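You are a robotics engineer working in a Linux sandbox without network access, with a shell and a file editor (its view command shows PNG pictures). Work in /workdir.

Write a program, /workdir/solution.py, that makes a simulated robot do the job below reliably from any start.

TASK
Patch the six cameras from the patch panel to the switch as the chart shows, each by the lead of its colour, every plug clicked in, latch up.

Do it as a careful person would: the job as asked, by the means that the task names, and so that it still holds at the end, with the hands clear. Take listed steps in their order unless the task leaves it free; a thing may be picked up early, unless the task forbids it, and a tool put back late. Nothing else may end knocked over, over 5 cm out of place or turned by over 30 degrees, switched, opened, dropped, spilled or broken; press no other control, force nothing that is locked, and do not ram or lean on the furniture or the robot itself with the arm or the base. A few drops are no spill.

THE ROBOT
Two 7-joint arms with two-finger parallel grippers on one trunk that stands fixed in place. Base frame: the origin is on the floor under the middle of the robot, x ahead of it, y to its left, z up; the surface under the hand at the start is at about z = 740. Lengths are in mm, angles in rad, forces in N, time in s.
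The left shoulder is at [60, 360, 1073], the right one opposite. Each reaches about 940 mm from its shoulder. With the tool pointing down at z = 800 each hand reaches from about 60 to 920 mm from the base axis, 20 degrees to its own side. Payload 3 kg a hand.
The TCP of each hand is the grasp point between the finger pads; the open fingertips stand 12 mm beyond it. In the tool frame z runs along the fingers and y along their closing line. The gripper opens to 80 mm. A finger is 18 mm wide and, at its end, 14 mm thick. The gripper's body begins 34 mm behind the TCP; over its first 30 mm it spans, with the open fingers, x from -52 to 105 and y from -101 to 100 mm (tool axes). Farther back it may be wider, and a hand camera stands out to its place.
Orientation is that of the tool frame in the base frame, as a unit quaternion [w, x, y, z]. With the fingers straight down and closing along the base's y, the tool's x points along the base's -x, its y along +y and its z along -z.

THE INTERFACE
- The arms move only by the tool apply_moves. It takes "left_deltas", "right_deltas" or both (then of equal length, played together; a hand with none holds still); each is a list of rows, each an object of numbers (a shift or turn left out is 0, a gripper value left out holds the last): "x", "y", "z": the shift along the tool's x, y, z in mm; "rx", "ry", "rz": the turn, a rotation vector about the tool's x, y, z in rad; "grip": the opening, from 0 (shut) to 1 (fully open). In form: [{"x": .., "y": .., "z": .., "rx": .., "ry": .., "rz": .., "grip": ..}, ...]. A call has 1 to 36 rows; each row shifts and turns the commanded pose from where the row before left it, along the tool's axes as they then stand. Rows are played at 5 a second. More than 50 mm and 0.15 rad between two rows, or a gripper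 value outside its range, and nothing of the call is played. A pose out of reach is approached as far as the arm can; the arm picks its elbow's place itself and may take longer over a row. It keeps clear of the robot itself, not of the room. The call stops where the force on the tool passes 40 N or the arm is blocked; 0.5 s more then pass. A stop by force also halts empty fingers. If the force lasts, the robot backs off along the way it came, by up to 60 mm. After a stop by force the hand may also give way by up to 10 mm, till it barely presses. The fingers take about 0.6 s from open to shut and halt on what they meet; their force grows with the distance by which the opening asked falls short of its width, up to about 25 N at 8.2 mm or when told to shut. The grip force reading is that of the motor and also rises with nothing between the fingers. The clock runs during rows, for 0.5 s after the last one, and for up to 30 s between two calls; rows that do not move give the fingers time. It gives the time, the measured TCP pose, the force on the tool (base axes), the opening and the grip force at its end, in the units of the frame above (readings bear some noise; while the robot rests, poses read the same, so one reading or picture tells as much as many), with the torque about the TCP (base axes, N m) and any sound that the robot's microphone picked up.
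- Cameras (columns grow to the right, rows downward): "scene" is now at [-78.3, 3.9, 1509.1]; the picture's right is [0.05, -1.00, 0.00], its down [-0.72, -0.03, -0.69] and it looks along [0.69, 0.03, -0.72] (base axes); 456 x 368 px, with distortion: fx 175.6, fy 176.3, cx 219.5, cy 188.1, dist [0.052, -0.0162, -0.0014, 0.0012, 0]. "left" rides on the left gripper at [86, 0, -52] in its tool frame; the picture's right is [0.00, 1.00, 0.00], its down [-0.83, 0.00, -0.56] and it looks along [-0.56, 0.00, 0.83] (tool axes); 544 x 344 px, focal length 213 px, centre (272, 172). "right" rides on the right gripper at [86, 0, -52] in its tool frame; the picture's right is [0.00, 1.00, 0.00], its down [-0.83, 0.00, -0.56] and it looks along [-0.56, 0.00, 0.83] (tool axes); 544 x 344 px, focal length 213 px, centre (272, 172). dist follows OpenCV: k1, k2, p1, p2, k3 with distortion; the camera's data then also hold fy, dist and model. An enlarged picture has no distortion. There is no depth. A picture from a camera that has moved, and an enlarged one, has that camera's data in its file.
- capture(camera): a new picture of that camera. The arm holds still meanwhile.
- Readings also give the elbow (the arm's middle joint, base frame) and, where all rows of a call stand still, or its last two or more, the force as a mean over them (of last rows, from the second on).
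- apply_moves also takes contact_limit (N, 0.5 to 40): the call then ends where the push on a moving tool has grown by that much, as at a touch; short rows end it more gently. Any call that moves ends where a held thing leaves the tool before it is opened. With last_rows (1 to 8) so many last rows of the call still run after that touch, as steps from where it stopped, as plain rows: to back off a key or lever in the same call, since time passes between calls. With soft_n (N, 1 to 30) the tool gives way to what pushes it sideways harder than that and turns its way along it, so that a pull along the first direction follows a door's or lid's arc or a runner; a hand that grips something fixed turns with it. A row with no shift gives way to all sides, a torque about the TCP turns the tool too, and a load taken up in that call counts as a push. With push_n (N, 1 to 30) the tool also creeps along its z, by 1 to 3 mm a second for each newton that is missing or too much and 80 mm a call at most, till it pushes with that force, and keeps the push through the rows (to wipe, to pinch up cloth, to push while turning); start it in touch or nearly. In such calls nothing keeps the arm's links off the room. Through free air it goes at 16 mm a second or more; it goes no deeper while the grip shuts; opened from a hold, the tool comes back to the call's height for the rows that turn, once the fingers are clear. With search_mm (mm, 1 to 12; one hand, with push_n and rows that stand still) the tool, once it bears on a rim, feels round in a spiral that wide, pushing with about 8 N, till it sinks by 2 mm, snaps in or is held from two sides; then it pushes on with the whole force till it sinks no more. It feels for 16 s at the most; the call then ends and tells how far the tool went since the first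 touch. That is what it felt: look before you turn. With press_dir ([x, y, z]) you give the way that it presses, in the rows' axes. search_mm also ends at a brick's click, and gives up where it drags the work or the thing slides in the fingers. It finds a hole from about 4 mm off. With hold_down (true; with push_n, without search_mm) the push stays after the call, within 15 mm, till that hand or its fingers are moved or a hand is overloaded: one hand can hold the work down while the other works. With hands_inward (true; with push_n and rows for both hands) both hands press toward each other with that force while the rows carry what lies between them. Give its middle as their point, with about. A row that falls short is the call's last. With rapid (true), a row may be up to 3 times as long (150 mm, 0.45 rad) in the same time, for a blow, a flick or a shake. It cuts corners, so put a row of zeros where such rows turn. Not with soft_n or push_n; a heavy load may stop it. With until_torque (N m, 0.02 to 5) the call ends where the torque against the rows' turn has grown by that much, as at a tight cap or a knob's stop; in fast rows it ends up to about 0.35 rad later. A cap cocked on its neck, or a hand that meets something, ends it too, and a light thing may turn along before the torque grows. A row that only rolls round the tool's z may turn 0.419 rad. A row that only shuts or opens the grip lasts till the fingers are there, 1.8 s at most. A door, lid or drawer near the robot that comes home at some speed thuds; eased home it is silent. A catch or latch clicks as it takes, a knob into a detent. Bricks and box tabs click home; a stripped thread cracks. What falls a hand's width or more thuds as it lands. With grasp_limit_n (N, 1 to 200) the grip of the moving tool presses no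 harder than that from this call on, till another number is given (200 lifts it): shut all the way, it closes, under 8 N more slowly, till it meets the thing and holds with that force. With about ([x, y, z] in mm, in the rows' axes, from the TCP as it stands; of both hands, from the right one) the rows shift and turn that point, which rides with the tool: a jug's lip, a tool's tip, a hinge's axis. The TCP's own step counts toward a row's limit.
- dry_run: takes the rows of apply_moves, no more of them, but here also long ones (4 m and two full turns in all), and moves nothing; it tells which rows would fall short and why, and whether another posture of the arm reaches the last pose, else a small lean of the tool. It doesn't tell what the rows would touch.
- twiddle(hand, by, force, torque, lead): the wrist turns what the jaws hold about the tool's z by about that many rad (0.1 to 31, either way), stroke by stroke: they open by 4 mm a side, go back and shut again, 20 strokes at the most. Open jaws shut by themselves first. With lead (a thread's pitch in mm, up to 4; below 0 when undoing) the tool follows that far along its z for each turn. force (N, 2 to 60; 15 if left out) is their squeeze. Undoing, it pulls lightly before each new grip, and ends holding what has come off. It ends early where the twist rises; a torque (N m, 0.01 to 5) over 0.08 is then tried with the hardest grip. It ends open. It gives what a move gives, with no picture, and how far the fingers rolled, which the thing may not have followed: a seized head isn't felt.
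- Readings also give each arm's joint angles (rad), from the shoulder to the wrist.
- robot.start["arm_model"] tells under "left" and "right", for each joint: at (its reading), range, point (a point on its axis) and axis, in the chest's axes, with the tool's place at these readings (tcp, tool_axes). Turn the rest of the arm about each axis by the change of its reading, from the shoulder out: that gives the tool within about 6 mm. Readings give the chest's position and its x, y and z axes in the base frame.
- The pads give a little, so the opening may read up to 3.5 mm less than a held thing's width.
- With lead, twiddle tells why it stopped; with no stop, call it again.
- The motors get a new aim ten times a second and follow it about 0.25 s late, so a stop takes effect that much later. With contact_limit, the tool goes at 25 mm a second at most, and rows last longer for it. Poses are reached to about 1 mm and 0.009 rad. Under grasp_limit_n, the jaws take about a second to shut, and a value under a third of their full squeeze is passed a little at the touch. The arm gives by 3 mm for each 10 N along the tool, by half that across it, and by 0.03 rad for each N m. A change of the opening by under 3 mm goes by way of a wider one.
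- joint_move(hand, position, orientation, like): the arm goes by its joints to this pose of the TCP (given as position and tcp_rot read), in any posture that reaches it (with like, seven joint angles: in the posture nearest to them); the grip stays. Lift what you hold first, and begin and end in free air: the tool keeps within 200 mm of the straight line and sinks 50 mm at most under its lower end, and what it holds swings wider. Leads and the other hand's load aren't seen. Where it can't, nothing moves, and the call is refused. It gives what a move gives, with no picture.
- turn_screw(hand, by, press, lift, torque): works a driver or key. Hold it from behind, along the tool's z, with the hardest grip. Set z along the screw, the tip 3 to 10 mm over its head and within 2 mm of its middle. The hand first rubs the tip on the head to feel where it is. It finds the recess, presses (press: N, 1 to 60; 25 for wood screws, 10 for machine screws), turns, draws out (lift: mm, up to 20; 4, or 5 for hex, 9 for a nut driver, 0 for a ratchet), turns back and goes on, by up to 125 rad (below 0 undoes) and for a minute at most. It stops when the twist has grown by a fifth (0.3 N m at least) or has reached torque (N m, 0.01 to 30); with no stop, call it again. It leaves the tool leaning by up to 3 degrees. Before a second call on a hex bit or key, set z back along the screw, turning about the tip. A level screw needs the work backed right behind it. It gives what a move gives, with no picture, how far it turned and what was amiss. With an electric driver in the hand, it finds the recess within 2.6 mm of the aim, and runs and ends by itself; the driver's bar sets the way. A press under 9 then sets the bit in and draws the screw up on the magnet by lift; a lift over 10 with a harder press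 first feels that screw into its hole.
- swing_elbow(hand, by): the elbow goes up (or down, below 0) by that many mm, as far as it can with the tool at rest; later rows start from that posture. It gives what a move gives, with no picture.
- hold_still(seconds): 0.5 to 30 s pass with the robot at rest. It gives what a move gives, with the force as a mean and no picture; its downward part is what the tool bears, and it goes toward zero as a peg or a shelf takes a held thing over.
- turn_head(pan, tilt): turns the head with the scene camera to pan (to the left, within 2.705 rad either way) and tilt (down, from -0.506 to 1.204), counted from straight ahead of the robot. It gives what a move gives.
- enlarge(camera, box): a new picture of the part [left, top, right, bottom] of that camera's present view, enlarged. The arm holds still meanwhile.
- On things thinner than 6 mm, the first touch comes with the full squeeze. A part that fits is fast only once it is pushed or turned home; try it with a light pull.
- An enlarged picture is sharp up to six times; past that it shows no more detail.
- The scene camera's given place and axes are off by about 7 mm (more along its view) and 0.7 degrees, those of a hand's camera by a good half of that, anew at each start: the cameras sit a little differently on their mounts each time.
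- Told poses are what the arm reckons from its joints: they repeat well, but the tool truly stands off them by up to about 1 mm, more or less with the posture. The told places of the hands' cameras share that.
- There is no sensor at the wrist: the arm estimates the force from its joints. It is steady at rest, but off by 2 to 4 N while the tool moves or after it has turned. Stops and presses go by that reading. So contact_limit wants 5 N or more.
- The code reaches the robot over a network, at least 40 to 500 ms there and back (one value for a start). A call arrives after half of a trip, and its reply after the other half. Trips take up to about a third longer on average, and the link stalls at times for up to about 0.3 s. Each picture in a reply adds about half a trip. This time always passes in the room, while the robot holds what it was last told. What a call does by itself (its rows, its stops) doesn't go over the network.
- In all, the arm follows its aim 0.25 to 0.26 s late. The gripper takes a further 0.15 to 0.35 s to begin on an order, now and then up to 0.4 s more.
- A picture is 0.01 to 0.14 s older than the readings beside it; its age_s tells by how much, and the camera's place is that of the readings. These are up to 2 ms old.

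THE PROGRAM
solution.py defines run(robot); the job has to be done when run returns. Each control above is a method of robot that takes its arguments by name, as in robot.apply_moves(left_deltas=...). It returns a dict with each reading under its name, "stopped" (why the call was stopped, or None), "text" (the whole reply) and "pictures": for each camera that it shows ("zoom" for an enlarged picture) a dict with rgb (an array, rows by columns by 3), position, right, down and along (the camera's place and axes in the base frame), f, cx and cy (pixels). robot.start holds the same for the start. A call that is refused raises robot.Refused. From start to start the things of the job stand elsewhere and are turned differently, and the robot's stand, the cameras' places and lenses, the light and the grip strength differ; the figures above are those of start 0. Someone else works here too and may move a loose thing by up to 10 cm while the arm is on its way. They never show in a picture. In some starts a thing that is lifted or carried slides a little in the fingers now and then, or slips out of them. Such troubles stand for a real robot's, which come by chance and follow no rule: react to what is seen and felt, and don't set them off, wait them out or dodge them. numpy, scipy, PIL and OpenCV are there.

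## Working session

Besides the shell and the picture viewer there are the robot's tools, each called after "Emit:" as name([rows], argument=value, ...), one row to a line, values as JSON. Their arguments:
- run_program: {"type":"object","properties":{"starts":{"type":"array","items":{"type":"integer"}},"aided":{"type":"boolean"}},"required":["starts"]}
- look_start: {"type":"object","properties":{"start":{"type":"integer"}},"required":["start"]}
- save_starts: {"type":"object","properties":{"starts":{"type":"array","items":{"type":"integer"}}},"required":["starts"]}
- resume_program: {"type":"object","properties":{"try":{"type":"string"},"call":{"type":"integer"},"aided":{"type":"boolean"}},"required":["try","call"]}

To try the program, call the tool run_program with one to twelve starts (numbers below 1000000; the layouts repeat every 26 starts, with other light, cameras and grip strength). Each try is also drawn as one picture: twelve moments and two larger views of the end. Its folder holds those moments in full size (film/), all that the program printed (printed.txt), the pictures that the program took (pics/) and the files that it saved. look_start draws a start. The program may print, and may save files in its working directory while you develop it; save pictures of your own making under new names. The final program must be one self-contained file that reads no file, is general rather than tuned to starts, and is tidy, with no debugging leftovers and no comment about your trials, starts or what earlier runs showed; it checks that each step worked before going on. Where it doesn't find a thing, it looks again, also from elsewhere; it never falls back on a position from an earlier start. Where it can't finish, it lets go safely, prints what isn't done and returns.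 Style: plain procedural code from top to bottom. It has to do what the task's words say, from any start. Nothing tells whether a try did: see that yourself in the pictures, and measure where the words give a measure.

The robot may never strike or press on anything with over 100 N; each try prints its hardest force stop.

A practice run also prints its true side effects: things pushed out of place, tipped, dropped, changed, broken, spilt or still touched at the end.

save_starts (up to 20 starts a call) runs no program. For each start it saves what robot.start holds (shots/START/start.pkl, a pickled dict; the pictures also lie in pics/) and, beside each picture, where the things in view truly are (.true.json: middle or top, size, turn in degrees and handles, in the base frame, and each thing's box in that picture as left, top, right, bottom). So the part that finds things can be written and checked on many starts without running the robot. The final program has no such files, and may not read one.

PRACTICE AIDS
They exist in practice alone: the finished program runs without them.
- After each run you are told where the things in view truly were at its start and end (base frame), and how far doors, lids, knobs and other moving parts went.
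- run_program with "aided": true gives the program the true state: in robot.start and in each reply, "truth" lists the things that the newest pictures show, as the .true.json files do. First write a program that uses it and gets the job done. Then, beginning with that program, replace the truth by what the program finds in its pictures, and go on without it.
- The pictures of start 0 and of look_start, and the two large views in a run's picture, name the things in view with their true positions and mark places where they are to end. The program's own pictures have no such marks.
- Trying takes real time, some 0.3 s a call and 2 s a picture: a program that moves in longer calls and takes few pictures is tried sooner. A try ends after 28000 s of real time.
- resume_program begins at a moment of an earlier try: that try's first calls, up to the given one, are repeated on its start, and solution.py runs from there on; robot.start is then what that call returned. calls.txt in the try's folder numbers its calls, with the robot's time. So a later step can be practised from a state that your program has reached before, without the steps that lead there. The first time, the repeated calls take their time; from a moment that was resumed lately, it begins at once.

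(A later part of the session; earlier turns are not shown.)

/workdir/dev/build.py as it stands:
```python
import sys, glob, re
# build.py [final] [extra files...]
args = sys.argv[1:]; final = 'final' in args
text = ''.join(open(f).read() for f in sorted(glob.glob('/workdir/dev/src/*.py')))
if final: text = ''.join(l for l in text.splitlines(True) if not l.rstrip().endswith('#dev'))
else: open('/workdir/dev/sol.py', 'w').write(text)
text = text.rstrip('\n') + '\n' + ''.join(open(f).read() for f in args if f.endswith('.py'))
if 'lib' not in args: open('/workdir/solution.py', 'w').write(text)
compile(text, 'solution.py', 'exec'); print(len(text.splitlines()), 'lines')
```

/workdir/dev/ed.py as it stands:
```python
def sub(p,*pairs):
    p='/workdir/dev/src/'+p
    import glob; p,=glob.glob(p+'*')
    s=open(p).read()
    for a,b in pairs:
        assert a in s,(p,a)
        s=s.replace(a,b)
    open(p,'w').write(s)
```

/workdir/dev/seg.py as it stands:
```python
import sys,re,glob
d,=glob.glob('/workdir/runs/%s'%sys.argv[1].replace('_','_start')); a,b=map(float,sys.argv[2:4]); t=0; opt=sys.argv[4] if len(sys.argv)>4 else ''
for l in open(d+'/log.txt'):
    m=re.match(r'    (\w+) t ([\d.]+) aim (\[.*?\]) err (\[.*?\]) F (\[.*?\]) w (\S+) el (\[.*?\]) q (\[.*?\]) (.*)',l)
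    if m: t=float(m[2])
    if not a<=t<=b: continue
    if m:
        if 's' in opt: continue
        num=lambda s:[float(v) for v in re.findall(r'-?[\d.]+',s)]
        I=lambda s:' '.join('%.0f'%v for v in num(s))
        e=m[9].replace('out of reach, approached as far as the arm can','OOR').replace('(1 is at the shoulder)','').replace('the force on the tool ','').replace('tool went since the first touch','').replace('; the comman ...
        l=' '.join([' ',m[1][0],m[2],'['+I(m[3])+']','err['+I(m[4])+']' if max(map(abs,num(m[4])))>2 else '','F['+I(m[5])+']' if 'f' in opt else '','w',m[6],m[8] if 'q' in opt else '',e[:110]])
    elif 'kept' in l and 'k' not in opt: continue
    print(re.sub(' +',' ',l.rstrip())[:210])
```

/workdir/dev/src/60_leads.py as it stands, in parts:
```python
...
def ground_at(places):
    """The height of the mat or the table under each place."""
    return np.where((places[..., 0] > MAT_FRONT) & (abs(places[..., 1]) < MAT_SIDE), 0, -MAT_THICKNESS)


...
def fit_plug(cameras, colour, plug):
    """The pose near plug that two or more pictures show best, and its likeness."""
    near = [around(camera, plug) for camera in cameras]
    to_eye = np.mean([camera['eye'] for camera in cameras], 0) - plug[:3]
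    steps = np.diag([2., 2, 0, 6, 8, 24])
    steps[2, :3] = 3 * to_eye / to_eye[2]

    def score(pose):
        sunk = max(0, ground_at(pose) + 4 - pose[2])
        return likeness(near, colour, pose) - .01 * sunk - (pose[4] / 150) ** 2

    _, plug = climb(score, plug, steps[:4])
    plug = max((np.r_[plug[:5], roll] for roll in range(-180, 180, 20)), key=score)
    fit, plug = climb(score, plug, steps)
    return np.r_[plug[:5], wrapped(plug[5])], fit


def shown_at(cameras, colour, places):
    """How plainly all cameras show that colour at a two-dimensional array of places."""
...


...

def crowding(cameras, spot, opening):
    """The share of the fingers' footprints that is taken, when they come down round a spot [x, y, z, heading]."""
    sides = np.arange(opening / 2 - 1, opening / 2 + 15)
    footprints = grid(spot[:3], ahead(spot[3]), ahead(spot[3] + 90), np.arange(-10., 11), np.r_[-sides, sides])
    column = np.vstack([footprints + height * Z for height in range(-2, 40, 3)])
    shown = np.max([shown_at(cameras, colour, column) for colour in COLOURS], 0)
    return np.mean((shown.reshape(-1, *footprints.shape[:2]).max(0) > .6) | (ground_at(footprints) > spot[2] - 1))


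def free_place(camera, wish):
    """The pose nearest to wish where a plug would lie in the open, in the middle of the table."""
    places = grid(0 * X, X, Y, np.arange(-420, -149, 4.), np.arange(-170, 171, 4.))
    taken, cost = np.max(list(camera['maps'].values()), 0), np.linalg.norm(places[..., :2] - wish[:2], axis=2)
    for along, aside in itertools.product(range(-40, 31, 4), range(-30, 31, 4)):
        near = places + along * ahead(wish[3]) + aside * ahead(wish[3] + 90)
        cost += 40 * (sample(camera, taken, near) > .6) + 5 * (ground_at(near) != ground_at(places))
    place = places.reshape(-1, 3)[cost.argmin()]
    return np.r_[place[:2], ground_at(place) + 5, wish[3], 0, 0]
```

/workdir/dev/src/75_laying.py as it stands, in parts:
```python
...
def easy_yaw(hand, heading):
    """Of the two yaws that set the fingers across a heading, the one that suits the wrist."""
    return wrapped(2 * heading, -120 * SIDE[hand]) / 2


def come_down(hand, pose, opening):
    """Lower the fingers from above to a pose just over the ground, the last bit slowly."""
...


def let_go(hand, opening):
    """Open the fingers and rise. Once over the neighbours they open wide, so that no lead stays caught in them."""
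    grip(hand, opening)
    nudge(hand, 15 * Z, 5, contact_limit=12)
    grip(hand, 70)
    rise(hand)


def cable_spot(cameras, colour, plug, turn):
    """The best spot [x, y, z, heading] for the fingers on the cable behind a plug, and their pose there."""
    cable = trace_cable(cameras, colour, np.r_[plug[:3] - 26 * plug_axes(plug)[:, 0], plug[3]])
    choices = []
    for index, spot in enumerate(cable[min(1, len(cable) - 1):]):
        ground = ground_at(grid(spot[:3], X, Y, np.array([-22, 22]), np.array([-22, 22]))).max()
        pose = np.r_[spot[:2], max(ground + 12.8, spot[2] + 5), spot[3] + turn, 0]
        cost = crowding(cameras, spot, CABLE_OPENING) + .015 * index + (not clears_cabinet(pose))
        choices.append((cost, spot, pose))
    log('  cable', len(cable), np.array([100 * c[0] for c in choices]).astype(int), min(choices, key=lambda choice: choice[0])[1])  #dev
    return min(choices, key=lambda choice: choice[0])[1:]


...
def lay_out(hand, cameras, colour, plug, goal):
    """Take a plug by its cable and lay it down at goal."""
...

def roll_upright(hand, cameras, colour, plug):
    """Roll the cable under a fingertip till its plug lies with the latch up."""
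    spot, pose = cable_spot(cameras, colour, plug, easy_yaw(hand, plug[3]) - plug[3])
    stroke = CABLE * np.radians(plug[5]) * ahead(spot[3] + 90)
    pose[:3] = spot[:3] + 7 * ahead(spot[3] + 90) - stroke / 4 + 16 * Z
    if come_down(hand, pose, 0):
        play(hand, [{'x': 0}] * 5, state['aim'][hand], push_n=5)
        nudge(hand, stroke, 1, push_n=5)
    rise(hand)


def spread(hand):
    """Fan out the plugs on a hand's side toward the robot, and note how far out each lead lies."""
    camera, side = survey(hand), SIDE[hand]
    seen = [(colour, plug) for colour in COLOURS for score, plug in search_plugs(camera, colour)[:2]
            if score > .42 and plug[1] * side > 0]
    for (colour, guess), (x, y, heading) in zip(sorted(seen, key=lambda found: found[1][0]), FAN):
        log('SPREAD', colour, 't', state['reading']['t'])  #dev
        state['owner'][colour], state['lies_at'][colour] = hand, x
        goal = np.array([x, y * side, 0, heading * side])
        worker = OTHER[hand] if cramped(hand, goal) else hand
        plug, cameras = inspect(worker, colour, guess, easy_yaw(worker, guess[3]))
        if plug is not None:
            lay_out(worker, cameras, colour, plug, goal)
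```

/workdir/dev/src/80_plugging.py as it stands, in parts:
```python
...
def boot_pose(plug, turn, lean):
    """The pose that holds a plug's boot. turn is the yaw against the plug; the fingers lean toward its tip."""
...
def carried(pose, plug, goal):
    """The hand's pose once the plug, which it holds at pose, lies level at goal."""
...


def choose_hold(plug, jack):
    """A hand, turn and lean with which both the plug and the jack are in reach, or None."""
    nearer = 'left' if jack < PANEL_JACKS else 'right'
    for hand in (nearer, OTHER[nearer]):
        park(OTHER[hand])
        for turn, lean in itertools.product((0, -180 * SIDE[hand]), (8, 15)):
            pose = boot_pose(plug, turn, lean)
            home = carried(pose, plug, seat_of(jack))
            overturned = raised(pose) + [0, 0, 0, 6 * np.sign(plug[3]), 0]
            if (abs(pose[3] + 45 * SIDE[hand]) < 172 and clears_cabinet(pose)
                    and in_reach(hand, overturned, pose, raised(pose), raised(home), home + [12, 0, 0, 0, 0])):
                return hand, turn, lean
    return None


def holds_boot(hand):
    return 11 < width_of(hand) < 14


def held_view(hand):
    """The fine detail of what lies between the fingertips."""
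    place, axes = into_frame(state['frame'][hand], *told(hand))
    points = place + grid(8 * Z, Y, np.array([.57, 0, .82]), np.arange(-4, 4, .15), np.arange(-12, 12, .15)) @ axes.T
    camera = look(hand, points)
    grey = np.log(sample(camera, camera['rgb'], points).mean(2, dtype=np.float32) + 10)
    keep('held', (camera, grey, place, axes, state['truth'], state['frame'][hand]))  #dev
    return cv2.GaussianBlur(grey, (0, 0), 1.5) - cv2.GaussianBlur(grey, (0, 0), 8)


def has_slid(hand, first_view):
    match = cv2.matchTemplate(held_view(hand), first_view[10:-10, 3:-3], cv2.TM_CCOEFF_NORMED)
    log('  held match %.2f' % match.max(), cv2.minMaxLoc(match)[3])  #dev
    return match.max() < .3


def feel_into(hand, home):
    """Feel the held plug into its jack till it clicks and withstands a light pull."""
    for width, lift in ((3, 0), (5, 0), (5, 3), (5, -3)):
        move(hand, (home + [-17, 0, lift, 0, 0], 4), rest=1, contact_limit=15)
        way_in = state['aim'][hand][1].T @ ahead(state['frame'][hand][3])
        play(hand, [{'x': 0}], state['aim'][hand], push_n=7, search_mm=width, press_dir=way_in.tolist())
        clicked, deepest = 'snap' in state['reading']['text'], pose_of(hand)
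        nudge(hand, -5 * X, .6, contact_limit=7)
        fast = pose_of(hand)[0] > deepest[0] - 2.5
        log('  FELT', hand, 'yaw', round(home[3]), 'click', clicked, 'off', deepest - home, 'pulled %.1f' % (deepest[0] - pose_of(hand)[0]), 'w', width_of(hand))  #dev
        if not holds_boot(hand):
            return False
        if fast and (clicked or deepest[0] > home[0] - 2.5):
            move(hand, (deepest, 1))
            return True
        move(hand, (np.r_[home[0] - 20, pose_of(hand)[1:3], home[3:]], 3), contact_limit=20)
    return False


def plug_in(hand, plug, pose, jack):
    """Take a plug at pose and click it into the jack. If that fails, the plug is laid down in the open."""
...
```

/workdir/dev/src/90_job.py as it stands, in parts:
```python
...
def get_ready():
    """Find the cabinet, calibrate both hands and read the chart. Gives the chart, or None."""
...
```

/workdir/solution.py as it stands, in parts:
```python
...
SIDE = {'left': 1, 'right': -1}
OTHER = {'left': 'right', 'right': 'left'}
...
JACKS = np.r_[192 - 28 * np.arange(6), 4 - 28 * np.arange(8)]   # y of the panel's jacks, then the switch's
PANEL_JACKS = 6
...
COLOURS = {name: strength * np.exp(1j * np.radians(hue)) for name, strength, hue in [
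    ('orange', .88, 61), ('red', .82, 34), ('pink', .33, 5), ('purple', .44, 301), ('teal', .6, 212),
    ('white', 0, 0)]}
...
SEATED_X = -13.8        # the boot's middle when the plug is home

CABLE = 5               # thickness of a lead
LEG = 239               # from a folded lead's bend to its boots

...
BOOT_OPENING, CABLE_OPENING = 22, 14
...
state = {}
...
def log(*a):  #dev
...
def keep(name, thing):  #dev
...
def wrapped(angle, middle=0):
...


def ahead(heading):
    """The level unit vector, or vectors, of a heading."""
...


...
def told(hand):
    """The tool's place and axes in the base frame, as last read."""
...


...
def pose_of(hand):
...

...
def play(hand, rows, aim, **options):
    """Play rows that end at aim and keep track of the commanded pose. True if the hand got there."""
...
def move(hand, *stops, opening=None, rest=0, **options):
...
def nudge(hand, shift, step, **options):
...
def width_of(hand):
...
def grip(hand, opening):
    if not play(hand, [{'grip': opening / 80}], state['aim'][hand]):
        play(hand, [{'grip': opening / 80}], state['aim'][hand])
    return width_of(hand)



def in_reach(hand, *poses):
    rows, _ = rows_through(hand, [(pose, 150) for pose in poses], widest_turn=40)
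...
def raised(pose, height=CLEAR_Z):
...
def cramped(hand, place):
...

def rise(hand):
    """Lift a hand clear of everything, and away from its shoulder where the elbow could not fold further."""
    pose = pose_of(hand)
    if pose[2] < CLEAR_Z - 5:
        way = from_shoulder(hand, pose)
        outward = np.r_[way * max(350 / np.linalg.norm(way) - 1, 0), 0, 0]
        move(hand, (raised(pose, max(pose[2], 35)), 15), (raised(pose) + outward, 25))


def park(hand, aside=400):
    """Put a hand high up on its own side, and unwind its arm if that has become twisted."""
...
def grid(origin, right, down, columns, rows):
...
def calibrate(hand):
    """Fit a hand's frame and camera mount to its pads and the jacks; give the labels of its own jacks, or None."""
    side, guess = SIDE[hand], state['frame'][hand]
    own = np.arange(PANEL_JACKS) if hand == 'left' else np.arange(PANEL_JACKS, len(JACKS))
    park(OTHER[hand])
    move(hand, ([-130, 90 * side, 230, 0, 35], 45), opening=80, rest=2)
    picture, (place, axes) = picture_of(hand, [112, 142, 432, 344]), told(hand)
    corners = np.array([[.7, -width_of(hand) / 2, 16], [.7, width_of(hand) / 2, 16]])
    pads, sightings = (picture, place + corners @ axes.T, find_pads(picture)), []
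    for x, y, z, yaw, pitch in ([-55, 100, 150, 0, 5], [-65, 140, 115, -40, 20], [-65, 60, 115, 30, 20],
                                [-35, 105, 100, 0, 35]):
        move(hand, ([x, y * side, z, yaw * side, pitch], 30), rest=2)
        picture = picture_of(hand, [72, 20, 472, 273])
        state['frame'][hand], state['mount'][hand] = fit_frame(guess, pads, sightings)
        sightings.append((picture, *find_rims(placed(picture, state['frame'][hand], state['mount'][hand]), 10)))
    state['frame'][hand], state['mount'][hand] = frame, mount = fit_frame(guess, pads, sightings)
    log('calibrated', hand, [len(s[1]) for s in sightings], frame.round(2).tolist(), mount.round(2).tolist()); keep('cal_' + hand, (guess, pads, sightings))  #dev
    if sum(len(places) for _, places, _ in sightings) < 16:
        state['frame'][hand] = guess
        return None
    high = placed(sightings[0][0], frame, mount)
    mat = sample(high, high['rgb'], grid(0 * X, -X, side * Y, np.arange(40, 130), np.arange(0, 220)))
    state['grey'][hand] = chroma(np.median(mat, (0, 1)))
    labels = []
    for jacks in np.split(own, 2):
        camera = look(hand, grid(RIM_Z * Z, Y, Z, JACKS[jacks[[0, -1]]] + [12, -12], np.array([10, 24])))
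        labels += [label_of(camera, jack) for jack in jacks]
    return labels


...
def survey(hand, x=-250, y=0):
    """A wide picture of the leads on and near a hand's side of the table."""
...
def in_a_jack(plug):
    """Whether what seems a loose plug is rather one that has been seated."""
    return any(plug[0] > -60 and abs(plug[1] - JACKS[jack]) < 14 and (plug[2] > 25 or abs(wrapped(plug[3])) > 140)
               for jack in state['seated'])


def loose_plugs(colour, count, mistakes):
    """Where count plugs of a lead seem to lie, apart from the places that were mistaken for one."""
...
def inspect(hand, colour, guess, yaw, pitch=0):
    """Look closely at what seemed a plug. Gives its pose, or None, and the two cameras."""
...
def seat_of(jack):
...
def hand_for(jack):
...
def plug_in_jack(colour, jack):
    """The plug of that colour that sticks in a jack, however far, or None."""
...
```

```bash
cd /workdir/dev; cp -r src src_015; python3 - <<'E'
from ed import sub
import re
s=open('src/60_leads.py').read()
a=s.index('def crowding'); b=s.index('def free_place')
s=s[:a]+'''def crowding(cameras, colour, spot, opening):
    """How much is in the way of fingers that come down round a lead at a spot [x, y, z, heading], from 0 to 1."""
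    across = np.arange(-opening / 2 - 14, opening / 2 + 15)
    footprint = grid(spot[:3], ahead(spot[3] + 90), ahead(spot[3]), across, np.arange(-10., 11))
    column = np.vstack([footprint + height * Z for height in range(-2, 40, 3)])
    under_finger = abs(across) > opening / 2 - 2
    shown = np.max([shown_at(cameras, name, column) * (under_finger | (name not in (colour, 'white')))
                    for name in COLOURS], 0)
    return np.mean((shown.reshape(-1, *footprint.shape[:2]).max(0) > .6) | (ground_at(footprint) > spot[2] - 1))


'''+s[b:]
open('src/60_leads.py','w').write(s)
sub('60',("- (pose[4] / 150) ** 2\n","- (pose[4] / 150) ** 2 - abs(wrapped(pose[5])) / 1200\n"),
 ("range(-180, 180, 20)), key=score)","range(-180, 180, 45)), key=score)"))
s=open('src/75_laying.py').read()
a=s.index('def roll_upright'); b=s.index('def spread')
open('src/75_laying.py','w').write(s[:a]+s[b:])
sub('75',("crowding(cameras, spot, CABLE_OPENING) + .015 * index","crowding(cameras, colour, spot, CABLE_OPENING) + .01 * index"),("15 * Z, 5, contact_limit","18 * Z, 5, contact_limit"))
sub('10',("CABLE = 5               # thickness of a lead\n",""))
sub('70',('''    """Whether what seems a loose plug is rather one that has been seated."""
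    return any(plug[0] > -60 and abs(plug[1] - JACKS[jack]) < 14 and (plug[2] > 25 or abs(wrapped(plug[3])) > 140)
               for jack in state['seated'])
''','''    """Whether what seems a loose plug is rather one that sticks in a jack."""
    return plug[0] > -60 and (plug[2] > 25 or abs(wrapped(plug[3])) > 135)
'''))
sub('65',("side, guess = SIDE[hand], state['frame'][hand]\n","side, guess, old_mount = SIDE[hand], state['frame'][hand], state['mount'][hand]\n"),
 ("        state['frame'][hand] = guess\n","        state['frame'][hand], state['mount'][hand] = guess, old_mount\n"))
s=open('src/80_plugging.py').read()
s=s[:s.index('def holds_boot')]
s=s.replace("itertools.product((0, -180 * SIDE[hand]), (8, 15))","itertools.product((0, -180 * SIDE[hand]), (15,) if cramped(hand, plug) else (8, 15))")
s+='''def holds_boot(hand):
    return 11 < width_of(hand) < 14


def push_home(hand, home, search):
    """Push the held plug toward its jack, feeling round that far. True if it clicks in and withstands a pull."""
    way_in = state['aim'][hand][1].T @ ahead(state['frame'][hand][3])
    play(hand, [{'x': 0}], state['aim'][hand], push_n=7, search_mm=search, press_dir=way_in.tolist())
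    clicked, deepest = 'snap' in state['reading']['text'], pose_of(hand)
    nudge(hand, -5 * X, .6, contact_limit=7)
    log('  FELT', hand, 'yaw', round(home[3]), 'click', clicked, 'off', deepest - home, 'pulled %.1f' % (deepest[0] - pose_of(hand)[0]), 'w', width_of(hand))  #dev
    if pose_of(hand)[0] < deepest[0] - 2.5 or not (clicked or deepest[0] > home[0] - 2.5):
        return False
    move(hand, (deepest, 1))
    return True


def feel_into(hand, home):
    """Try a few spots on the cabinet's face till the held plug is in its jack."""
    for search, lift in ((3, 0), (5, 0), (5, 3), (5, -3)):
        if not holds_boot(hand):
            break
        move(hand, (home + [-17, 0, lift, 0, 0], 4), rest=1, contact_limit=10)
        if holds_boot(hand) and push_home(hand, home, search):
            return True
        if not move(hand, (np.r_[home[0] - 26, pose_of(hand)[1:3], home[3:]], 3), contact_limit=10):
            break
    return False


def plug_in(hand, plug, pose, jack):
    """Take a plug at pose and click it into the jack. If that fails, the plug is laid back where it was."""
    if not (come_down(hand, pose, BOOT_OPENING) and grip(hand, 0) and holds_boot(hand)):
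        log('  FAILED to take; width', width_of(hand))  #dev
        let_go(hand, 26)
        return False
    pose = np.r_[pose_of(hand)[:3], pose[3:]]
    home = carried(pose, plug, seat_of(jack))
    before = home - [26, 0, 0, 0, 0]
    if (move(hand, (pose + [0, 0, 15, 0, 0], 8), (raised(pose), 20), (raised(before), 25), rest=2)
            and move(hand, (before + [0, 0, 16, 0, 0], 14), (before, 5)) and feel_into(hand, home)):
        let_go(hand, 16)
        return True
    log('  FAILED to plug in; width', width_of(hand))  #dev
    stuck = np.linalg.norm(pose_of(hand)[:3] - home[:3]) < 16
    if width_of(hand) > 1.5 and not stuck and move(hand, (raised(pose_of(hand)), 15), (raised(pose), 25)):
        move(hand, (pose + [0, 0, 2, 0, 0], 5), contact_limit=10)
    let_go(hand, 16 if stuck else 26)
    return False


def check_jack(colour, jack):
    """Look whether a jack holds its plug. One that sticks there but is not fast is pushed home by its cable."""
    plug, hand = plug_in_jack(colour, jack), hand_for(jack)
    if plug is None or plug[0] < SEATED_X - 4:
        state['seated'].discard(jack)
    if plug is not None and jack not in state['seated']:
        pose = np.r_[plug[:3] + [-29, 0, 7], 0, 12]
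        if (come_down(hand, pose, CABLE_OPENING) and 1.5 < grip(hand, 0) < 9
                and push_home(hand, carried(pose, plug, seat_of(jack)), 1)):
            state['seated'].add(jack)
        let_go(hand, CABLE_OPENING)


def patch(colour, jacks):
    """Work on a lead till it sits in both of its jacks, or the tries run out."""
    mistakes = []
    for _ in range(10):
        empty = [jack for jack in jacks if jack not in state['seated']]
        if empty: log('PATCH', colour, empty, 't', state['reading']['t']); keep('state', {k: v for k, v in state.items() if k not in ('robot', 'overview')})  #dev
        guesses = loose_plugs(colour, len(empty), mistakes) if empty else []
        if not guesses:
            return
        guess = max(guesses, key=lambda plug: plug[0])
        # The plug turns toward the cabinet away from the side on which the rest of its lead lies.
        if len(empty) == 2:
            side = SIDE[state['owner'][colour]]
            jack = empty[side < 0]
        else:
            jack = empty[0]
            side = -1 if jack < PANEL_JACKS else 1
        guess[3] = wrapped(guess[3], -80 * side)
        hold = choose_hold(guess, jack)
        log('  hold', hold, 'jack', jack)  #dev
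        hand = hold[0] if hold else hand_near(guess)
        view = boot_pose(guess, hold[1], hold[2] * cramped(hand, guess))[3:] if hold else [easy_yaw(hand, guess[3])]
        plug, cameras = inspect(hand, colour, guess, *view)
        if plug is None:
            mistakes.append(guess)
            continue
        mistakes = []
        plug[4] *= abs(plug[4]) > 7
        log('  crowding %.2f' % crowding(cameras, colour, plug, BOOT_OPENING))  #dev
        if not hold or abs(plug[4]) > 18 or abs(plug[5]) > 40 or crowding(cameras, colour, plug, BOOT_OPENING) > .035:
            lay_out(hand, cameras, colour, plug, free_place(state['overview'], plug))
        elif plug_in(hand, plug, boot_pose(plug, *hold[1:]), jack):
            state['seated'].add(jack)
        else:
            check_jack(colour, jack)

'''
open('src/80_plugging.py','w').write(s)
sub('20',('''def rise(hand):''','''def hand_near(place):
    """The hand on the side of a place, unless that lies too close to its shoulder."""
    hand = 'left' if place[1] > 0 else 'right'
    return OTHER[hand] if cramped(hand, place) else hand


def rise(hand):'''),("    return width_of(hand)\n\n\n\n","    return width_of(hand)\n\n\n"))
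sub('75',("worker = OTHER[hand] if cramped(hand, goal) else hand","worker = hand_near(goal)"))
s=open('src/90_job.py').read()
s=s[:s.index('def run')]+'''def in_order(chart):
    """The leads nearest to the cabinet first; of two, the one whose loop will reach less over the other."""
    def rank(colour):
        return -state['lies_at'][colour], max(-SIDE[state['owner'][colour]] * JACKS[chart[colour]])
    return sorted(chart, key=rank)


def run(robot):
    state.update(robot=robot, reading=robot.start, grey={}, seated=set(),
                 mount={hand: np.zeros(6) for hand in SIDE},
                 frame={hand: np.array([760., 0, 748, 0]) for hand in SIDE},
                 owner=dict.fromkeys(COLOURS, 'left'), lies_at=dict.fromkeys(COLOURS, 0))
    state['aim'] = {hand: told(hand) for hand in SIDE}
    chart = get_ready()
    log(chart)  #dev
    if not chart:
        print('Nothing is patched: the cabinet or its chart could not be made out.')
        return
    for hand in ('right', 'left'):
        spread(hand)
    colour_of = {jack: colour for colour, jacks in chart.items() for jack in jacks}
    for _ in range(3):
        for colour in in_order(chart):
            patch(colour, chart[colour])
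        log('CHECK t', state['reading']['t'])  #dev
        for jack in sorted(colour_of):
            check_jack(colour_of[jack], jack)
        missing = sorted(set(colour_of) - state['seated'])
        if not missing:
            break
        break  #dev
    survey('right'); survey('left')  #dev
    for hand in SIDE:
        park(hand)
    for jack in missing:
        place = f'panel jack {jack + 1}' if jack < PANEL_JACKS else f'switch port {jack - PANEL_JACKS + 1}'
        print(f'Not done: the {colour_of[jack]} lead is not in {place}, counted from the left.')
    if not missing:
        print('All six leads are patched; every plug is fast and shows in its jack.')
    log('END', sorted(state['seated']), state['reading']['t'])  #dev
'''
open('src/90_job.py','w').write(s)
E
python3 build.py; python3 -m pyflakes ../solution.py 2>&1 | head
```

```text
1014 lines
python3.13: No module named pyflakes
```

Emit:
run_program(starts=[0,1,3,5,9,130], aided=true)

```text
start 0: the program ran to its end; ended at 1415 s after 611 calls; force stops 0; side effects: none; picture: runs/016_start0/film.png
truly, at the start (base frame, mm): orange patch lead middle [589.0, -218.0, 751.0]; first orange patch plug middle [568.0, -76.0, 753.0], turned 0.0 degrees; second orange patch plug middle [611.0, -76.0, 753.0], turned 0.0 degrees; purple patch lead middle [520.0, 169.0, 751.0]; first purple patch plug middle [499.0, 27.0, 753.0], turned 180.0 degrees; second purple patch plug middle [541.0, 27.0, 753.0], turned 180.0 degrees; red patch lead middle [659.0, -218.0, 751.0]; first red patch plug middle [638.0, -76.0, 753.0], turned 0.0 degrees; second red patch plug middle [681.0, -76.0, 753.0], turned 0.0 degrees; white patch lead middle [590.0, 169.0, 751.0]; first white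 patch plug middle [569.0, 27.0, 753.0], turned 180.0 degrees; second white patch plug middle [611.0, 27.0, 753.0], turned 180.0 degrees; pink patch lead middle [660.0, 169.0, 751.0]; first pink patch plug middle [639.0, 27.0, 753.0], turned 180.0 degrees; second pink patch plug middle [681.0, 27.0, 753.0], turned 180.0 degrees; teal patch lead middle [519.0, -218.0, 751.0]
truly, at the end (base frame, mm): orange patch lead middle [595.0, 57.0, 770.0]; first orange patch plug middle [727.0, 167.0, 786.0], turned -90.0 degrees; second orange patch plug middle [727.0, -49.0, 786.0], turned -90.0 degrees; purple patch lead middle [598.0, 19.0, 774.0]; first purple patch plug middle [727.0, -105.0, 786.0], turned -90.0 degrees; second purple patch plug middle [727.0, 139.0, 786.0], turned -90.0 degrees; red patch lead middle [590.0, 43.0, 766.0]; first red patch plug middle [727.0, 111.0, 786.0], turned -90.0 degrees; second red patch plug middle [727.0, -21.0, 786.0], turned -90.0 degrees; white patch lead middle [599.0, -37.0, 769.0]; first white patch plug middle [727.0, -161.0, 786.0], turned -90.0 degrees; second white patch plug middle [727.0, 83.0, 786.0], turned -90.0 degrees; pink patch lead middle [590.0, -4.0, 766.0]; first pink patch plug middle [727.0, -77.0, 786.0], turned -90.0 degrees; second pink patch plug middle [727.0, 55.0, 786.0], turned -90.0 degrees; teal patch lead middle [596.0, -88.0, 770.0]
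Not done: the white lead is not in panel jack 4, counted from the left.

start 1: the program ran to its end; ended at 1192 s after 588 calls; force stops 1, the hardest at 40 N; side effects: none; picture: runs/016_start1/film.png
truly, at the start (base frame, mm): orange patch lead middle [597.0, -110.0, 751.0]; first orange patch plug middle [577.0, 32.0, 753.0], turned -1.0 degrees; second orange patch plug middle [619.0, 32.0, 753.0], turned -1.0 degrees; purple patch lead middle [531.0, 278.0, 751.0]; first purple patch plug middle [508.0, 136.0, 753.0], turned 179.0 degrees; second purple patch plug middle [550.0, 136.0, 753.0], turned 179.0 degrees; red patch lead middle [667.0, -110.0, 751.0]; first red patch plug middle [647.0, 31.0, 753.0], turned -1.0 degrees; second red patch plug middle [689.0, 31.0, 753.0], turned -1.0 degrees; white patch lead middle [601.0, 277.0, 751.0]; first white patch plug middle [578.0, 136.0, 753.0], turned 179.0 degrees; second white patch plug middle [620.0, 135.0, 753.0], turned 179.0 degrees; pink patch lead middle [671.0, 276.0, 751.0]; first pink patch plug middle [648.0, 135.0, 753.0], turned 179.0 degrees; second pink patch plug middle [690.0, 134.0, 753.0], turned 179.0 degrees; teal patch lead middle [527.0, -109.0, 751.0]
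truly, at the end (base frame, mm): orange patch lead middle [606.0, 166.0, 771.0]; first orange patch plug middle [739.0, 274.0, 786.0], turned -91.0 degrees; second orange patch plug middle [737.0, 58.0, 786.0], turned -91.0 degrees; purple patch lead middle [609.0, 128.0, 774.0]; first purple patch plug middle [736.0, 2.0, 786.0], turned -91.0 degrees; second purple patch plug middle [739.0, 246.0, 786.0], turned -91.0 degrees; red patch lead middle [600.0, 150.0, 766.0]; first red patch plug middle [738.0, 218.0, 786.0], turned -91.0 degrees; second red patch plug middle [737.0, 86.0, 786.0], turned -91.0 degrees; white patch lead middle [609.0, 71.0, 770.0]; first white patch plug middle [735.0, -54.0, 786.0], turned -91.0 degrees; second white patch plug middle [738.0, 190.0, 786.0], turned -91.0 degrees; pink patch lead middle [600.0, 103.0, 766.0]; first pink patch plug middle [736.0, 30.0, 786.0], turned -91.0 degrees; second pink patch plug middle [738.0, 162.0, 786.0], turned -91.0 degrees; teal patch lead middle [605.0, 24.0, 770.0]
Not done: the white lead is not in panel jack 4, counted from the left.

start 3: the program ran to its end; ended at 2632 s after 1120 calls; force stops 4, the hardest at 40 N; side effects: patch rack tipped; patch rack was pushed out of place; picture: runs/016_start3/film.png
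truly, at the start (base frame, mm): orange patch lead middle [603.0, -316.0, 751.0]; first orange patch plug middle [583.0, -174.0, 753.0], turned -1.0 degrees; second orange patch plug middle [625.0, -175.0, 753.0], turned -1.0 degrees; purple patch lead middle [537.0, 71.0, 751.0]; first purple patch plug middle [515.0, -70.0, 753.0], turned 179.0 degrees; second purple patch plug middle [557.0, -71.0, 753.0], turned 179.0 degrees; red patch lead middle [673.0, -317.0, 751.0]; first red patch plug middle [653.0, -175.0, 753.0], turned -1.0 degrees; second red patch plug middle [695.0, -176.0, 753.0], turned -1.0 degrees; white patch lead middle [607.0, 70.0, 751.0]; first white patch plug middle [585.0, -71.0, 753.0], turned 179.0 degrees; second white patch plug middle [627.0, -72.0, 753.0], turned 179.0 degrees; pink patch lead middle [678.0, 69.0, 751.0]; first pink patch plug middle [655.0, -72.0, 753.0], turned 179.0 degrees; second pink patch plug middle [697.0, -72.0, 753.0], turned 179.0 degrees; teal patch lead middle [533.0, -315.0, 751.0]
truly, at the end (base frame, mm): orange patch lead middle [419.0, -277.0, 747.0]; first orange patch plug middle [261.0, -292.0, 747.0], turned -82.0 degrees; second orange patch plug middle [338.0, -221.0, 748.0], turned -146.0 degrees; purple patch lead middle [470.0, 214.0, 746.0]; first purple patch plug middle [316.0, 192.0, 745.0], turned 107.0 degrees; second purple patch plug middle [386.0, 92.0, 745.0], turned 133.0 degrees; red patch lead middle [617.0, 80.0, 771.0]; first red patch plug middle [509.0, 23.0, 780.0], turned -51.0 degrees; second red patch plug middle [591.0, -79.0, 780.0], turned -51.0 degrees; white patch lead middle [468.0, -6.0, 750.0]; first white patch plug middle [372.0, 172.0, 748.0], turned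 -156.0 degrees; second white patch plug middle [526.0, 2.0, 780.0], turned -51.0 degrees; pink patch lead middle [648.0, -46.0, 781.0]; first pink patch plug middle [626.0, -123.0, 780.0], turned -51.0 degrees; second pink patch plug middle [544.0, -20.0, 780.0], turned -51.0 degrees; teal patch lead middle [396.0, -418.0, 744.0]
Not done: the orange lead is not in panel jack 1, counted from the left.
Not done: the purple lead is not in panel jack 2, counted from the left.
Not done: the red lead is not in panel jack 3, counted from the left.
Not done: the white lead is not in panel jack 4, counted from the left.
Not done: the pink lead is not in panel jack 5, counted from the left.
Not done: the teal lead is not in panel jack 6, counted from the left.
Not done: the red lead is not in switch port 1, counted from the left.
Not done: the orange lead is not in switch port 2, counted from the left.
Not done: the pink lead is not in switch port 3, counted from the left.
Not done: the purple lead is not in switch port 4, counted from the left.
Not done: the white lead is not in switch port 6, counted from the left.
Not done: the teal lead is not in switch port 7, counted from the left.

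start 5: the program ran to its end; ended at 3699 s after 1494 calls; force stops 0; side effects: none; picture: runs/016_start5/film.png
truly, at the start (base frame, mm): orange patch lead middle [640.0, -122.0, 751.0]; first orange patch plug middle [626.0, 20.0, 753.0], turned -3.0 degrees; second orange patch plug middle [668.0, 18.0, 753.0], turned -3.0 degrees; purple patch lead middle [588.0, 267.0, 751.0]; first purple patch plug middle [561.0, 126.0, 753.0], turned 177.0 degrees; second purple patch plug middle [603.0, 124.0, 753.0], turned 177.0 degrees; red patch lead middle [710.0, -126.0, 751.0]; first red patch plug middle [696.0, 17.0, 753.0], turned -3.0 degrees; second red patch plug middle [738.0, 15.0, 753.0], turned -3.0 degrees; white patch lead middle [658.0, 263.0, 751.0]; first white patch plug middle [631.0, 123.0, 753.0], turned 177.0 degrees; second white patch plug middle [673.0, 121.0, 753.0], turned 177.0 degrees; pink patch lead middle [728.0, 260.0, 751.0]; first pink patch plug middle [701.0, 120.0, 753.0], turned 177.0 degrees; second pink patch plug middle [743.0, 118.0, 753.0], turned 177.0 degrees; teal patch lead middle [570.0, -119.0, 751.0]
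truly, at the end (base frame, mm): orange patch lead middle [541.0, -76.0, 748.0]; first orange patch plug middle [427.0, -15.0, 745.0], turned 53.0 degrees; second orange patch plug middle [405.0, -18.0, 745.0], turned 66.0 degrees; purple patch lead middle [517.0, 293.0, 749.0]; first purple patch plug middle [398.0, 209.0, 745.0], turned 131.0 degrees; second purple patch plug middle [442.0, 174.0, 746.0], turned 147.0 degrees; red patch lead middle [661.0, 126.0, 768.0]; first red patch plug middle [801.0, 190.0, 786.0], turned -92.0 degrees; second red patch plug middle [797.0, 58.0, 786.0], turned -92.0 degrees; white patch lead middle [603.0, 154.0, 766.0]; first white patch plug middle [448.0, 124.0, 748.0], turned -106.0 degrees; second white patch plug middle [800.0, 162.0, 786.0], turned -92.0 degrees; pink patch lead middle [660.0, 82.0, 768.0]; first pink patch plug middle [795.0, 2.0, 786.0], turned -92.0 degrees; second pink patch plug middle [799.0, 134.0, 786.0], turned -92.0 degrees; teal patch lead middle [484.0, 32.0, 749.0]
Not done: the orange lead is not in panel jack 1, counted from the left.
Not done: the purple lead is not in panel jack 2, counted from the left.
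Not done: the red lead is not in panel jack 3, counted from the left.
Not done: the white lead is not in panel jack 4, counted from the left.
Not done: the pink lead is not in panel jack 5, counted from the left.
Not done: the teal lead is not in panel jack 6, counted from the left.
Not done: the red lead is not in switch port 1, counted from the left.
Not done: the orange lead is not in switch port 2, counted from the left.
Not done: the pink lead is not in switch port 3, counted from the left.
Not done: the purple lead is not in switch port 4, counted from the left.
Not done: the white lead is not in switch port 6, counted from the left.
Not done: the teal lead is not in switch port 7, counted from the left.

start 9: the program ran to its end; ended at 2500 s after 1113 calls; force stops 14, the hardest at 49 N; side effects: patch rack tipped; patch rack was pushed out of place; picture: runs/016_start9/film.png
truly, at the start (base frame, mm): orange patch lead middle [592.0, -329.0, 751.0]; first orange patch plug middle [573.0, -187.0, 753.0], turned -1.0 degrees; second orange patch plug middle [615.0, -188.0, 753.0], turned -1.0 degrees; purple patch lead middle [527.0, 58.0, 751.0]; first purple patch plug middle [504.0, -83.0, 753.0], turned 179.0 degrees; second purple patch plug middle [546.0, -83.0, 753.0], turned 179.0 degrees; red patch lead middle [662.0, -330.0, 751.0]; first red patch plug middle [643.0, -188.0, 753.0], turned -1.0 degrees; second red patch plug middle [685.0, -189.0, 753.0], turned -1.0 degrees; white patch lead middle [597.0, 57.0, 751.0]; first white patch plug middle [574.0, -84.0, 753.0], turned 179.0 degrees; second white patch plug middle [616.0, -84.0, 753.0], turned 179.0 degrees; pink patch lead middle [667.0, 56.0, 751.0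]; first pink patch plug middle [644.0, -85.0, 753.0], turned 179.0 degrees; second pink patch plug middle [686.0, -85.0, 753.0], turned 179.0 degrees; teal patch lead middle [522.0, -328.0, 751.0]
truly, at the end (base frame, mm): orange patch lead middle [500.0, -369.0, 749.0]; first orange patch plug middle [399.0, -274.0, 745.0], turned 47.0 degrees; second orange patch plug middle [407.0, -261.0, 745.0], turned 38.0 degrees; purple patch lead middle [489.0, 6.0, 760.0]; first purple patch plug middle [366.0, 21.0, 747.0], turned -176.0 degrees; second purple patch plug middle [367.0, -15.0, 749.0], turned -80.0 degrees; red patch lead middle [881.0, -291.0, 837.0]; first red patch plug middle [799.0, -174.0, 780.0], turned -108.0 degrees; second red patch plug middle [758.0, -299.0, 780.0], turned -108.0 degrees; white patch lead middle [728.0, -153.0, 802.0]; first white patch plug middle [514.0, -177.0, 758.0], turned 112.0 degrees; second white patch plug middle [790.0, -201.0, 780.0], turned -108.0 degrees; pink patch lead middle [875.0, -335.0, 830.0]; first pink patch plug middle [740.0, -353.0, 780.0], turned -108.0 degrees; second pink patch plug middle [781.0, -227.0, 780.0], turned -108.0 degrees; teal patch lead middle [427.0, -336.0, 748.0]
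Not done: the orange lead is not in panel jack 1, counted from the left.
Not done: the purple lead is not in panel jack 2, counted from the left.
Not done: the red lead is not in panel jack 3, counted from the left.
Not done: the white lead is not in panel jack 4, counted from the left.
Not done: the pink lead is not in panel jack 5, counted from the left.
Not done: the teal lead is not in panel jack 6, counted from the left.
Not done: the red lead is not in switch port 1, counted from the left.
Not done: the orange lead is not in switch port 2, counted from the left.
Not done: the pink lead is not in switch port 3, counted from the left.
Not done: the purple lead is not in switch port 4, counted from the left.
Not done: the white lead is not in switch port 6, counted from the left.
Not done: the teal lead is not in switch port 7, counted from the left.

start 130: the program ran to its end; ended at 1272 s after 572 calls; force stops 0; side effects: none; picture: runs/016_start130/film.png
truly, at the start (base frame, mm): orange patch lead middle [589.0, -218.0, 751.0]; first orange patch plug middle [568.0, -76.0, 753.0], turned 0.0 degrees; second orange patch plug middle [611.0, -76.0, 753.0], turned 0.0 degrees; purple patch lead middle [520.0, 169.0, 751.0]; first purple patch plug middle [499.0, 27.0, 753.0], turned 180.0 degrees; second purple patch plug middle [541.0, 27.0, 753.0], turned 180.0 degrees; red patch lead middle [659.0, -218.0, 751.0]; first red patch plug middle [638.0, -76.0, 753.0], turned 0.0 degrees; second red patch plug middle [681.0, -76.0, 753.0], turned 0.0 degrees; white patch lead middle [590.0, 169.0, 751.0]; first white patch plug middle [569.0, 27.0, 753.0], turned 180.0 degrees; second white patch plug middle [611.0, 27.0, 753.0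], turned 180.0 degrees; pink patch lead middle [660.0, 169.0, 751.0]; first pink patch plug middle [639.0, 27.0, 753.0], turned 180.0 degrees; second pink patch plug middle [681.0, 27.0, 753.0], turned 180.0 degrees; teal patch lead middle [519.0, -218.0, 751.0]
truly, at the end (base frame, mm): orange patch lead middle [597.0, 55.0, 769.0]; first orange patch plug middle [728.0, 167.0, 786.0], turned -90.0 degrees; second orange patch plug middle [727.0, -49.0, 786.0], turned -90.0 degrees; purple patch lead middle [599.0, 26.0, 774.0]; first purple patch plug middle [727.0, -105.0, 786.0], turned -90.0 degrees; second purple patch plug middle [728.0, 139.0, 786.0], turned -90.0 degrees; red patch lead middle [590.0, 43.0, 767.0]; first red patch plug middle [728.0, 111.0, 786.0], turned -90.0 degrees; second red patch plug middle [727.0, -21.0, 786.0], turned -90.0 degrees; white patch lead middle [599.0, -37.0, 770.0]; first white patch plug middle [727.0, -161.0, 786.0], turned -90.0 degrees; second white patch plug middle [727.0, 83.0, 786.0], turned -90.0 degrees; pink patch lead middle [590.0, -4.0, 767.0]; first pink patch plug middle [727.0, -77.0, 786.0], turned -90.0 degrees; second pink patch plug middle [727.0, 55.0, 786.0], turned -90.0 degrees; teal patch lead middle [596.0, -85.0, 770.0]
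Not done: the white lead is not in panel jack 4, counted from the left.
```

```bash
cd /workdir/dev; for s in 3 5 9; do echo == $s; grep -n '^PATCH\|^CHECK' ../runs/016_start$s/log.txt | head -20 | tr '\n' ';'; echo; done; python3 seg.py 016_3 380 760 s | head -90
```

```text
== 3
198:PATCH pink [4, 8] t 339.6;224:PATCH pink [8] t 382.1;251:PATCH red [2, 6] t 426.1;277:PATCH red [2] t 465.3;305:PATCH white [3, 11] t 524.2;331:PATCH white [11] t 573.5;355:PATCH white [11] t 615.2;370:PATCH white [11] t 638.6;388:PATCH white [11] t 675.3;409:PATCH white [11] t 717.1;424:PATCH white [11] t 741.0;436:PATCH white [11] t 760.2;460:PATCH white [11] t 797.9;472:PATCH white [11] t 815.6;487:PATCH orange [0, 7] t 838.1;508:PATCH orange [0, 7] t 871.2;556:PATCH orange [0, 7] t 1010.0;604:PATCH orange [0, 7] t 1149.2;633:PATCH orange [0, 7] t 1195.1;684:PATCH orange [0, 7] t 1353.6;
== 5
198:PATCH pink [4, 8] t 314.8;224:PATCH pink [8] t 354.2;251:PATCH red [2, 6] t 394.6;278:PATCH red [2] t 436.2;306:PATCH white [3, 11] t 496.9;333:PATCH white [11] t 543.1;382:PATCH white [11] t 684.2;408:PATCH white [11] t 719.0;434:PATCH white [11] t 751.6;460:PATCH white [11] t 784.3;486:PATCH white [11] t 816.5;512:PATCH white [11] t 849.0;538:PATCH white [11] t 881.6;564:PATCH white [11] t 913.5;590:PATCH orange [0, 7] t 945.1;639:PATCH orange [0, 7] t 1031.1;661:PATCH orange [0, 7] t 1067.9;682:PATCH orange [0, 7] t 1103.2;731:PATCH orange [0, 7] t 1192.3;781:PATCH orange [0, 7] t 1280.3;
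== 9
198:PATCH pink [4, 8] t 355.0;224:PATCH pink [8] t 399.6;251:PATCH red [2, 6] t 448.9;277:PATCH red [2] t 494.1;305:PATCH white [3, 11] t 544.3;331:PATCH white [11] t 596.5;345:PATCH white [11] t 619.3;357:PATCH white [11] t 637.8;382:PATCH white [11] t 672.7;401:PATCH white [11] t 709.9;422:PATCH white [11] t 751.1;433:PATCH white [11] t 766.0;463:PATCH white [11] t 825.9;493:PATCH white [11] t 880.8;523:PATCH orange [0, 7] t 935.9;544:PATCH orange [0, 7] t 970.1;563:PATCH orange [0, 7] t 1000.0;582:PATCH orange [0, 7] t 1029.3;601:PATCH orange [0, 7] t 1057.6;620:PATCH orange [0, 7] t 1085.9;
PATCH pink [8] t 382.1
 seen pink 0.75 [-217 87 -110] 0.46 [-62 231 60] 0.43 [-138 234 40] 0.43 [-99 174 90]
 hold ('right', 0, 8) jack 8
 inspected pink [-216.9 86.4 5. -107.8 1. 0. ] fit 0.89 guess [-218. 87.6 -110. ] TRUE err [2. 1.1 0.3] dyaw -0.6 tilt 0 h 10
 crowding 0.00
 FELT right yaw 0 click True off [2.2 0.5 0. 0.3 0.1] pulled 0.0 w 12.4
PATCH red [2, 6] t 426.1
 seen red 0.66 [-167 -79 120] 0.63 [-215 -90 120] 0.39 [-123 -239 -60] 0.38 [ -72 -241 -70]
 hold ('right', 0, 8) jack 6
 inspected red [-167.9 -81.4 4.2 121.5 0. 0. ] fit 0.70 guess [-167.7 -79.8 120. ] TRUE err [ 0.4 1.6 -0.5] dyaw -0.3 tilt 0 h 10
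 crowding 0.01
 FELT right yaw 0 click True off [ 0.1 0.4 -1. -0.2 0. ] pulled 0.0 w 12.4
PATCH red [2] t 465.3
 seen red 0.67 [-282 -65 140] 0.42 [-99 -38 90] 0.37 [ -71 -136 130] 0.37 [-145 -156 140]
 unwound right 477.7 [0.077, -0.017, -0.4, 2.288, -0.007, 0.862, -0.305] []
 hold ('left', -180, 8) jack 2
 inspected red [-279.9 -65.6 -1.5 143.8 -10. -2.9] fit 0.86 guess [-282.2 -65. 140. ] TRUE err [ 1.5 0.6 -0.4] dyaw 0.3 tilt -7 h 17
 crowding 0.00
 FELT left yaw -180 click True off [ 3. 0. -0.4 -0.2 0.8] pulled 0.0 w 12.4
PATCH white [3, 11] t 524.2
 seen white 0.64 [-295 123 -140] 0.62 [-342 138 -140] 0.32 [-277 201 50] 0.32 [-289 142 70]
 hold ('left', 0, 8) jack 3
 inspected white [-294.7 124.5 -3. -137.7 -2.1 -2.9] fit 0.75 guess [-295.8 123. -140. ] TRUE err [ 1. -1.2 -1.4] dyaw 0.8 tilt -6 h 15
 crowding 0.00
 FELT left yaw 0 click False off [ 3.4 -0.3 0.9 0.4 -0.4] pulled 1.9 w 12.4
PATCH white [11] t 573.5
 seen white 0.74 [ -71 83 -170] 0.59 [-47 216 -10] 0.52 [-27 137 80] 0.50 [-371 129 10]
 hold None jack 11
 inspected white [ -85.6 79.1 35.8 -290.4 -3. -2.9] fit 0.41 guess [ -71.5 83.2 -170. ] TRUE err [ -1.1 -57.2 -86.6] dyaw 87.1 tilt -90 h 44
 crowding 0.12
 cable 8 [20 25 23 21 16 9 7] [-109.6 15.5 46.3 -296.4]
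PATCH white [11] t 615.2
 unwound left 621.9 [0.206, -0.033, -0.017, 2.323, -0.089, 0.86, 0.229] []
 seen white 0.64 [-468 -2 -20] 0.59 [-446 -44 -20] 0.53 [-294 -117 170] 0.52 [-380 -91 170]
 unwound left 631.9 [0.265, -0.042, -0.098, 2.323, -0.009, 0.859, 0.162] []
 hold ('right', 0, 15) jack 11
 inspected white [-414.5 -43. 27.7 -59. -3. 0. ] fit -0.00 guess [-468.1 -2.5 -20. ] TRUE err [313.8 -34.6 33.7] dyaw -74.8 tilt -7 h 21
PATCH white [11] t 638.6
 unwound right 648.7 [-0.422, -0.014, 0.099, 2.288, -0.002, 0.866, -0.304] []
 seen white 0.46 [-102 -70 -170] 0.43 [-135 1 -170] 0.43 [-151 37 -170] 0.41 [-167 72 -170]
 seen white 0.69 [-284 262 110] 0.66 [-245 181 -70] 0.59 [-326 259 -110] 0.56 [-300 304 -160]
 hold ('right', 180, 8) jack 11
 inspected white [-242.6 211.5 26.9 -216.2 0. 0. ] fit 0.00 guess [-284.2 262.4 -250. ] TRUE err [ 4.6 110.4 -60.9] dyaw 116.0 tilt -31 h 31
PATCH white [11] t 675.3
 seen white 0.43 [ -99 -58 -140] 0.42 [-158 55 -160] 0.42 [-135 12 -140] 0.40 [-173 80 -140]
 seen white 0.67 [-305 276 120] 0.59 [-264 195 -60] 0.56 [-349 271 -100] 0.52 [-323 307 120]
 hold ('right', 180, 8) jack 11
 unwound right 702.0 [0.18, -0.014, -0.499, 2.285, -0.005, 0.869, -0.305] []
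 unwound right 712.8 [0.106, -0.012, -0.424, 2.288, -0.014, 0.864, -0.297] []
 inspected white [-259.2 229. 20.1 -198.2 0. 0. ] fit 0.00 guess [-305.4 276. -240. ] TRUE err [ 51.9 -82.9 -11.7] dyaw 120.0 tilt 0 h 10
PATCH white [11] t 717.1
 seen white 0.46 [-234 146 -150] 0.32 [-225 164 70]
 seen white 0.68 [-240 131 -140] 0.58 [-374 303 90] 0.46 [-234 146 -150] 0.36 [-362 239 -80]
 hold ('right', 180, 8) jack 11
 inspected white [-208.5 163.7 32. -317.7 3. 0. ] fit 0.04 guess [-240.9 131. -140. ] TRUE err [45.4 0.5 0.4] dyaw 0.5 tilt 0 h 10
PATCH white [11] t 741.0
 seen white 0.49 [-234 146 -150] 0.33 [-225 164 70]
 hold ('right', 180, 8) jack 11
```

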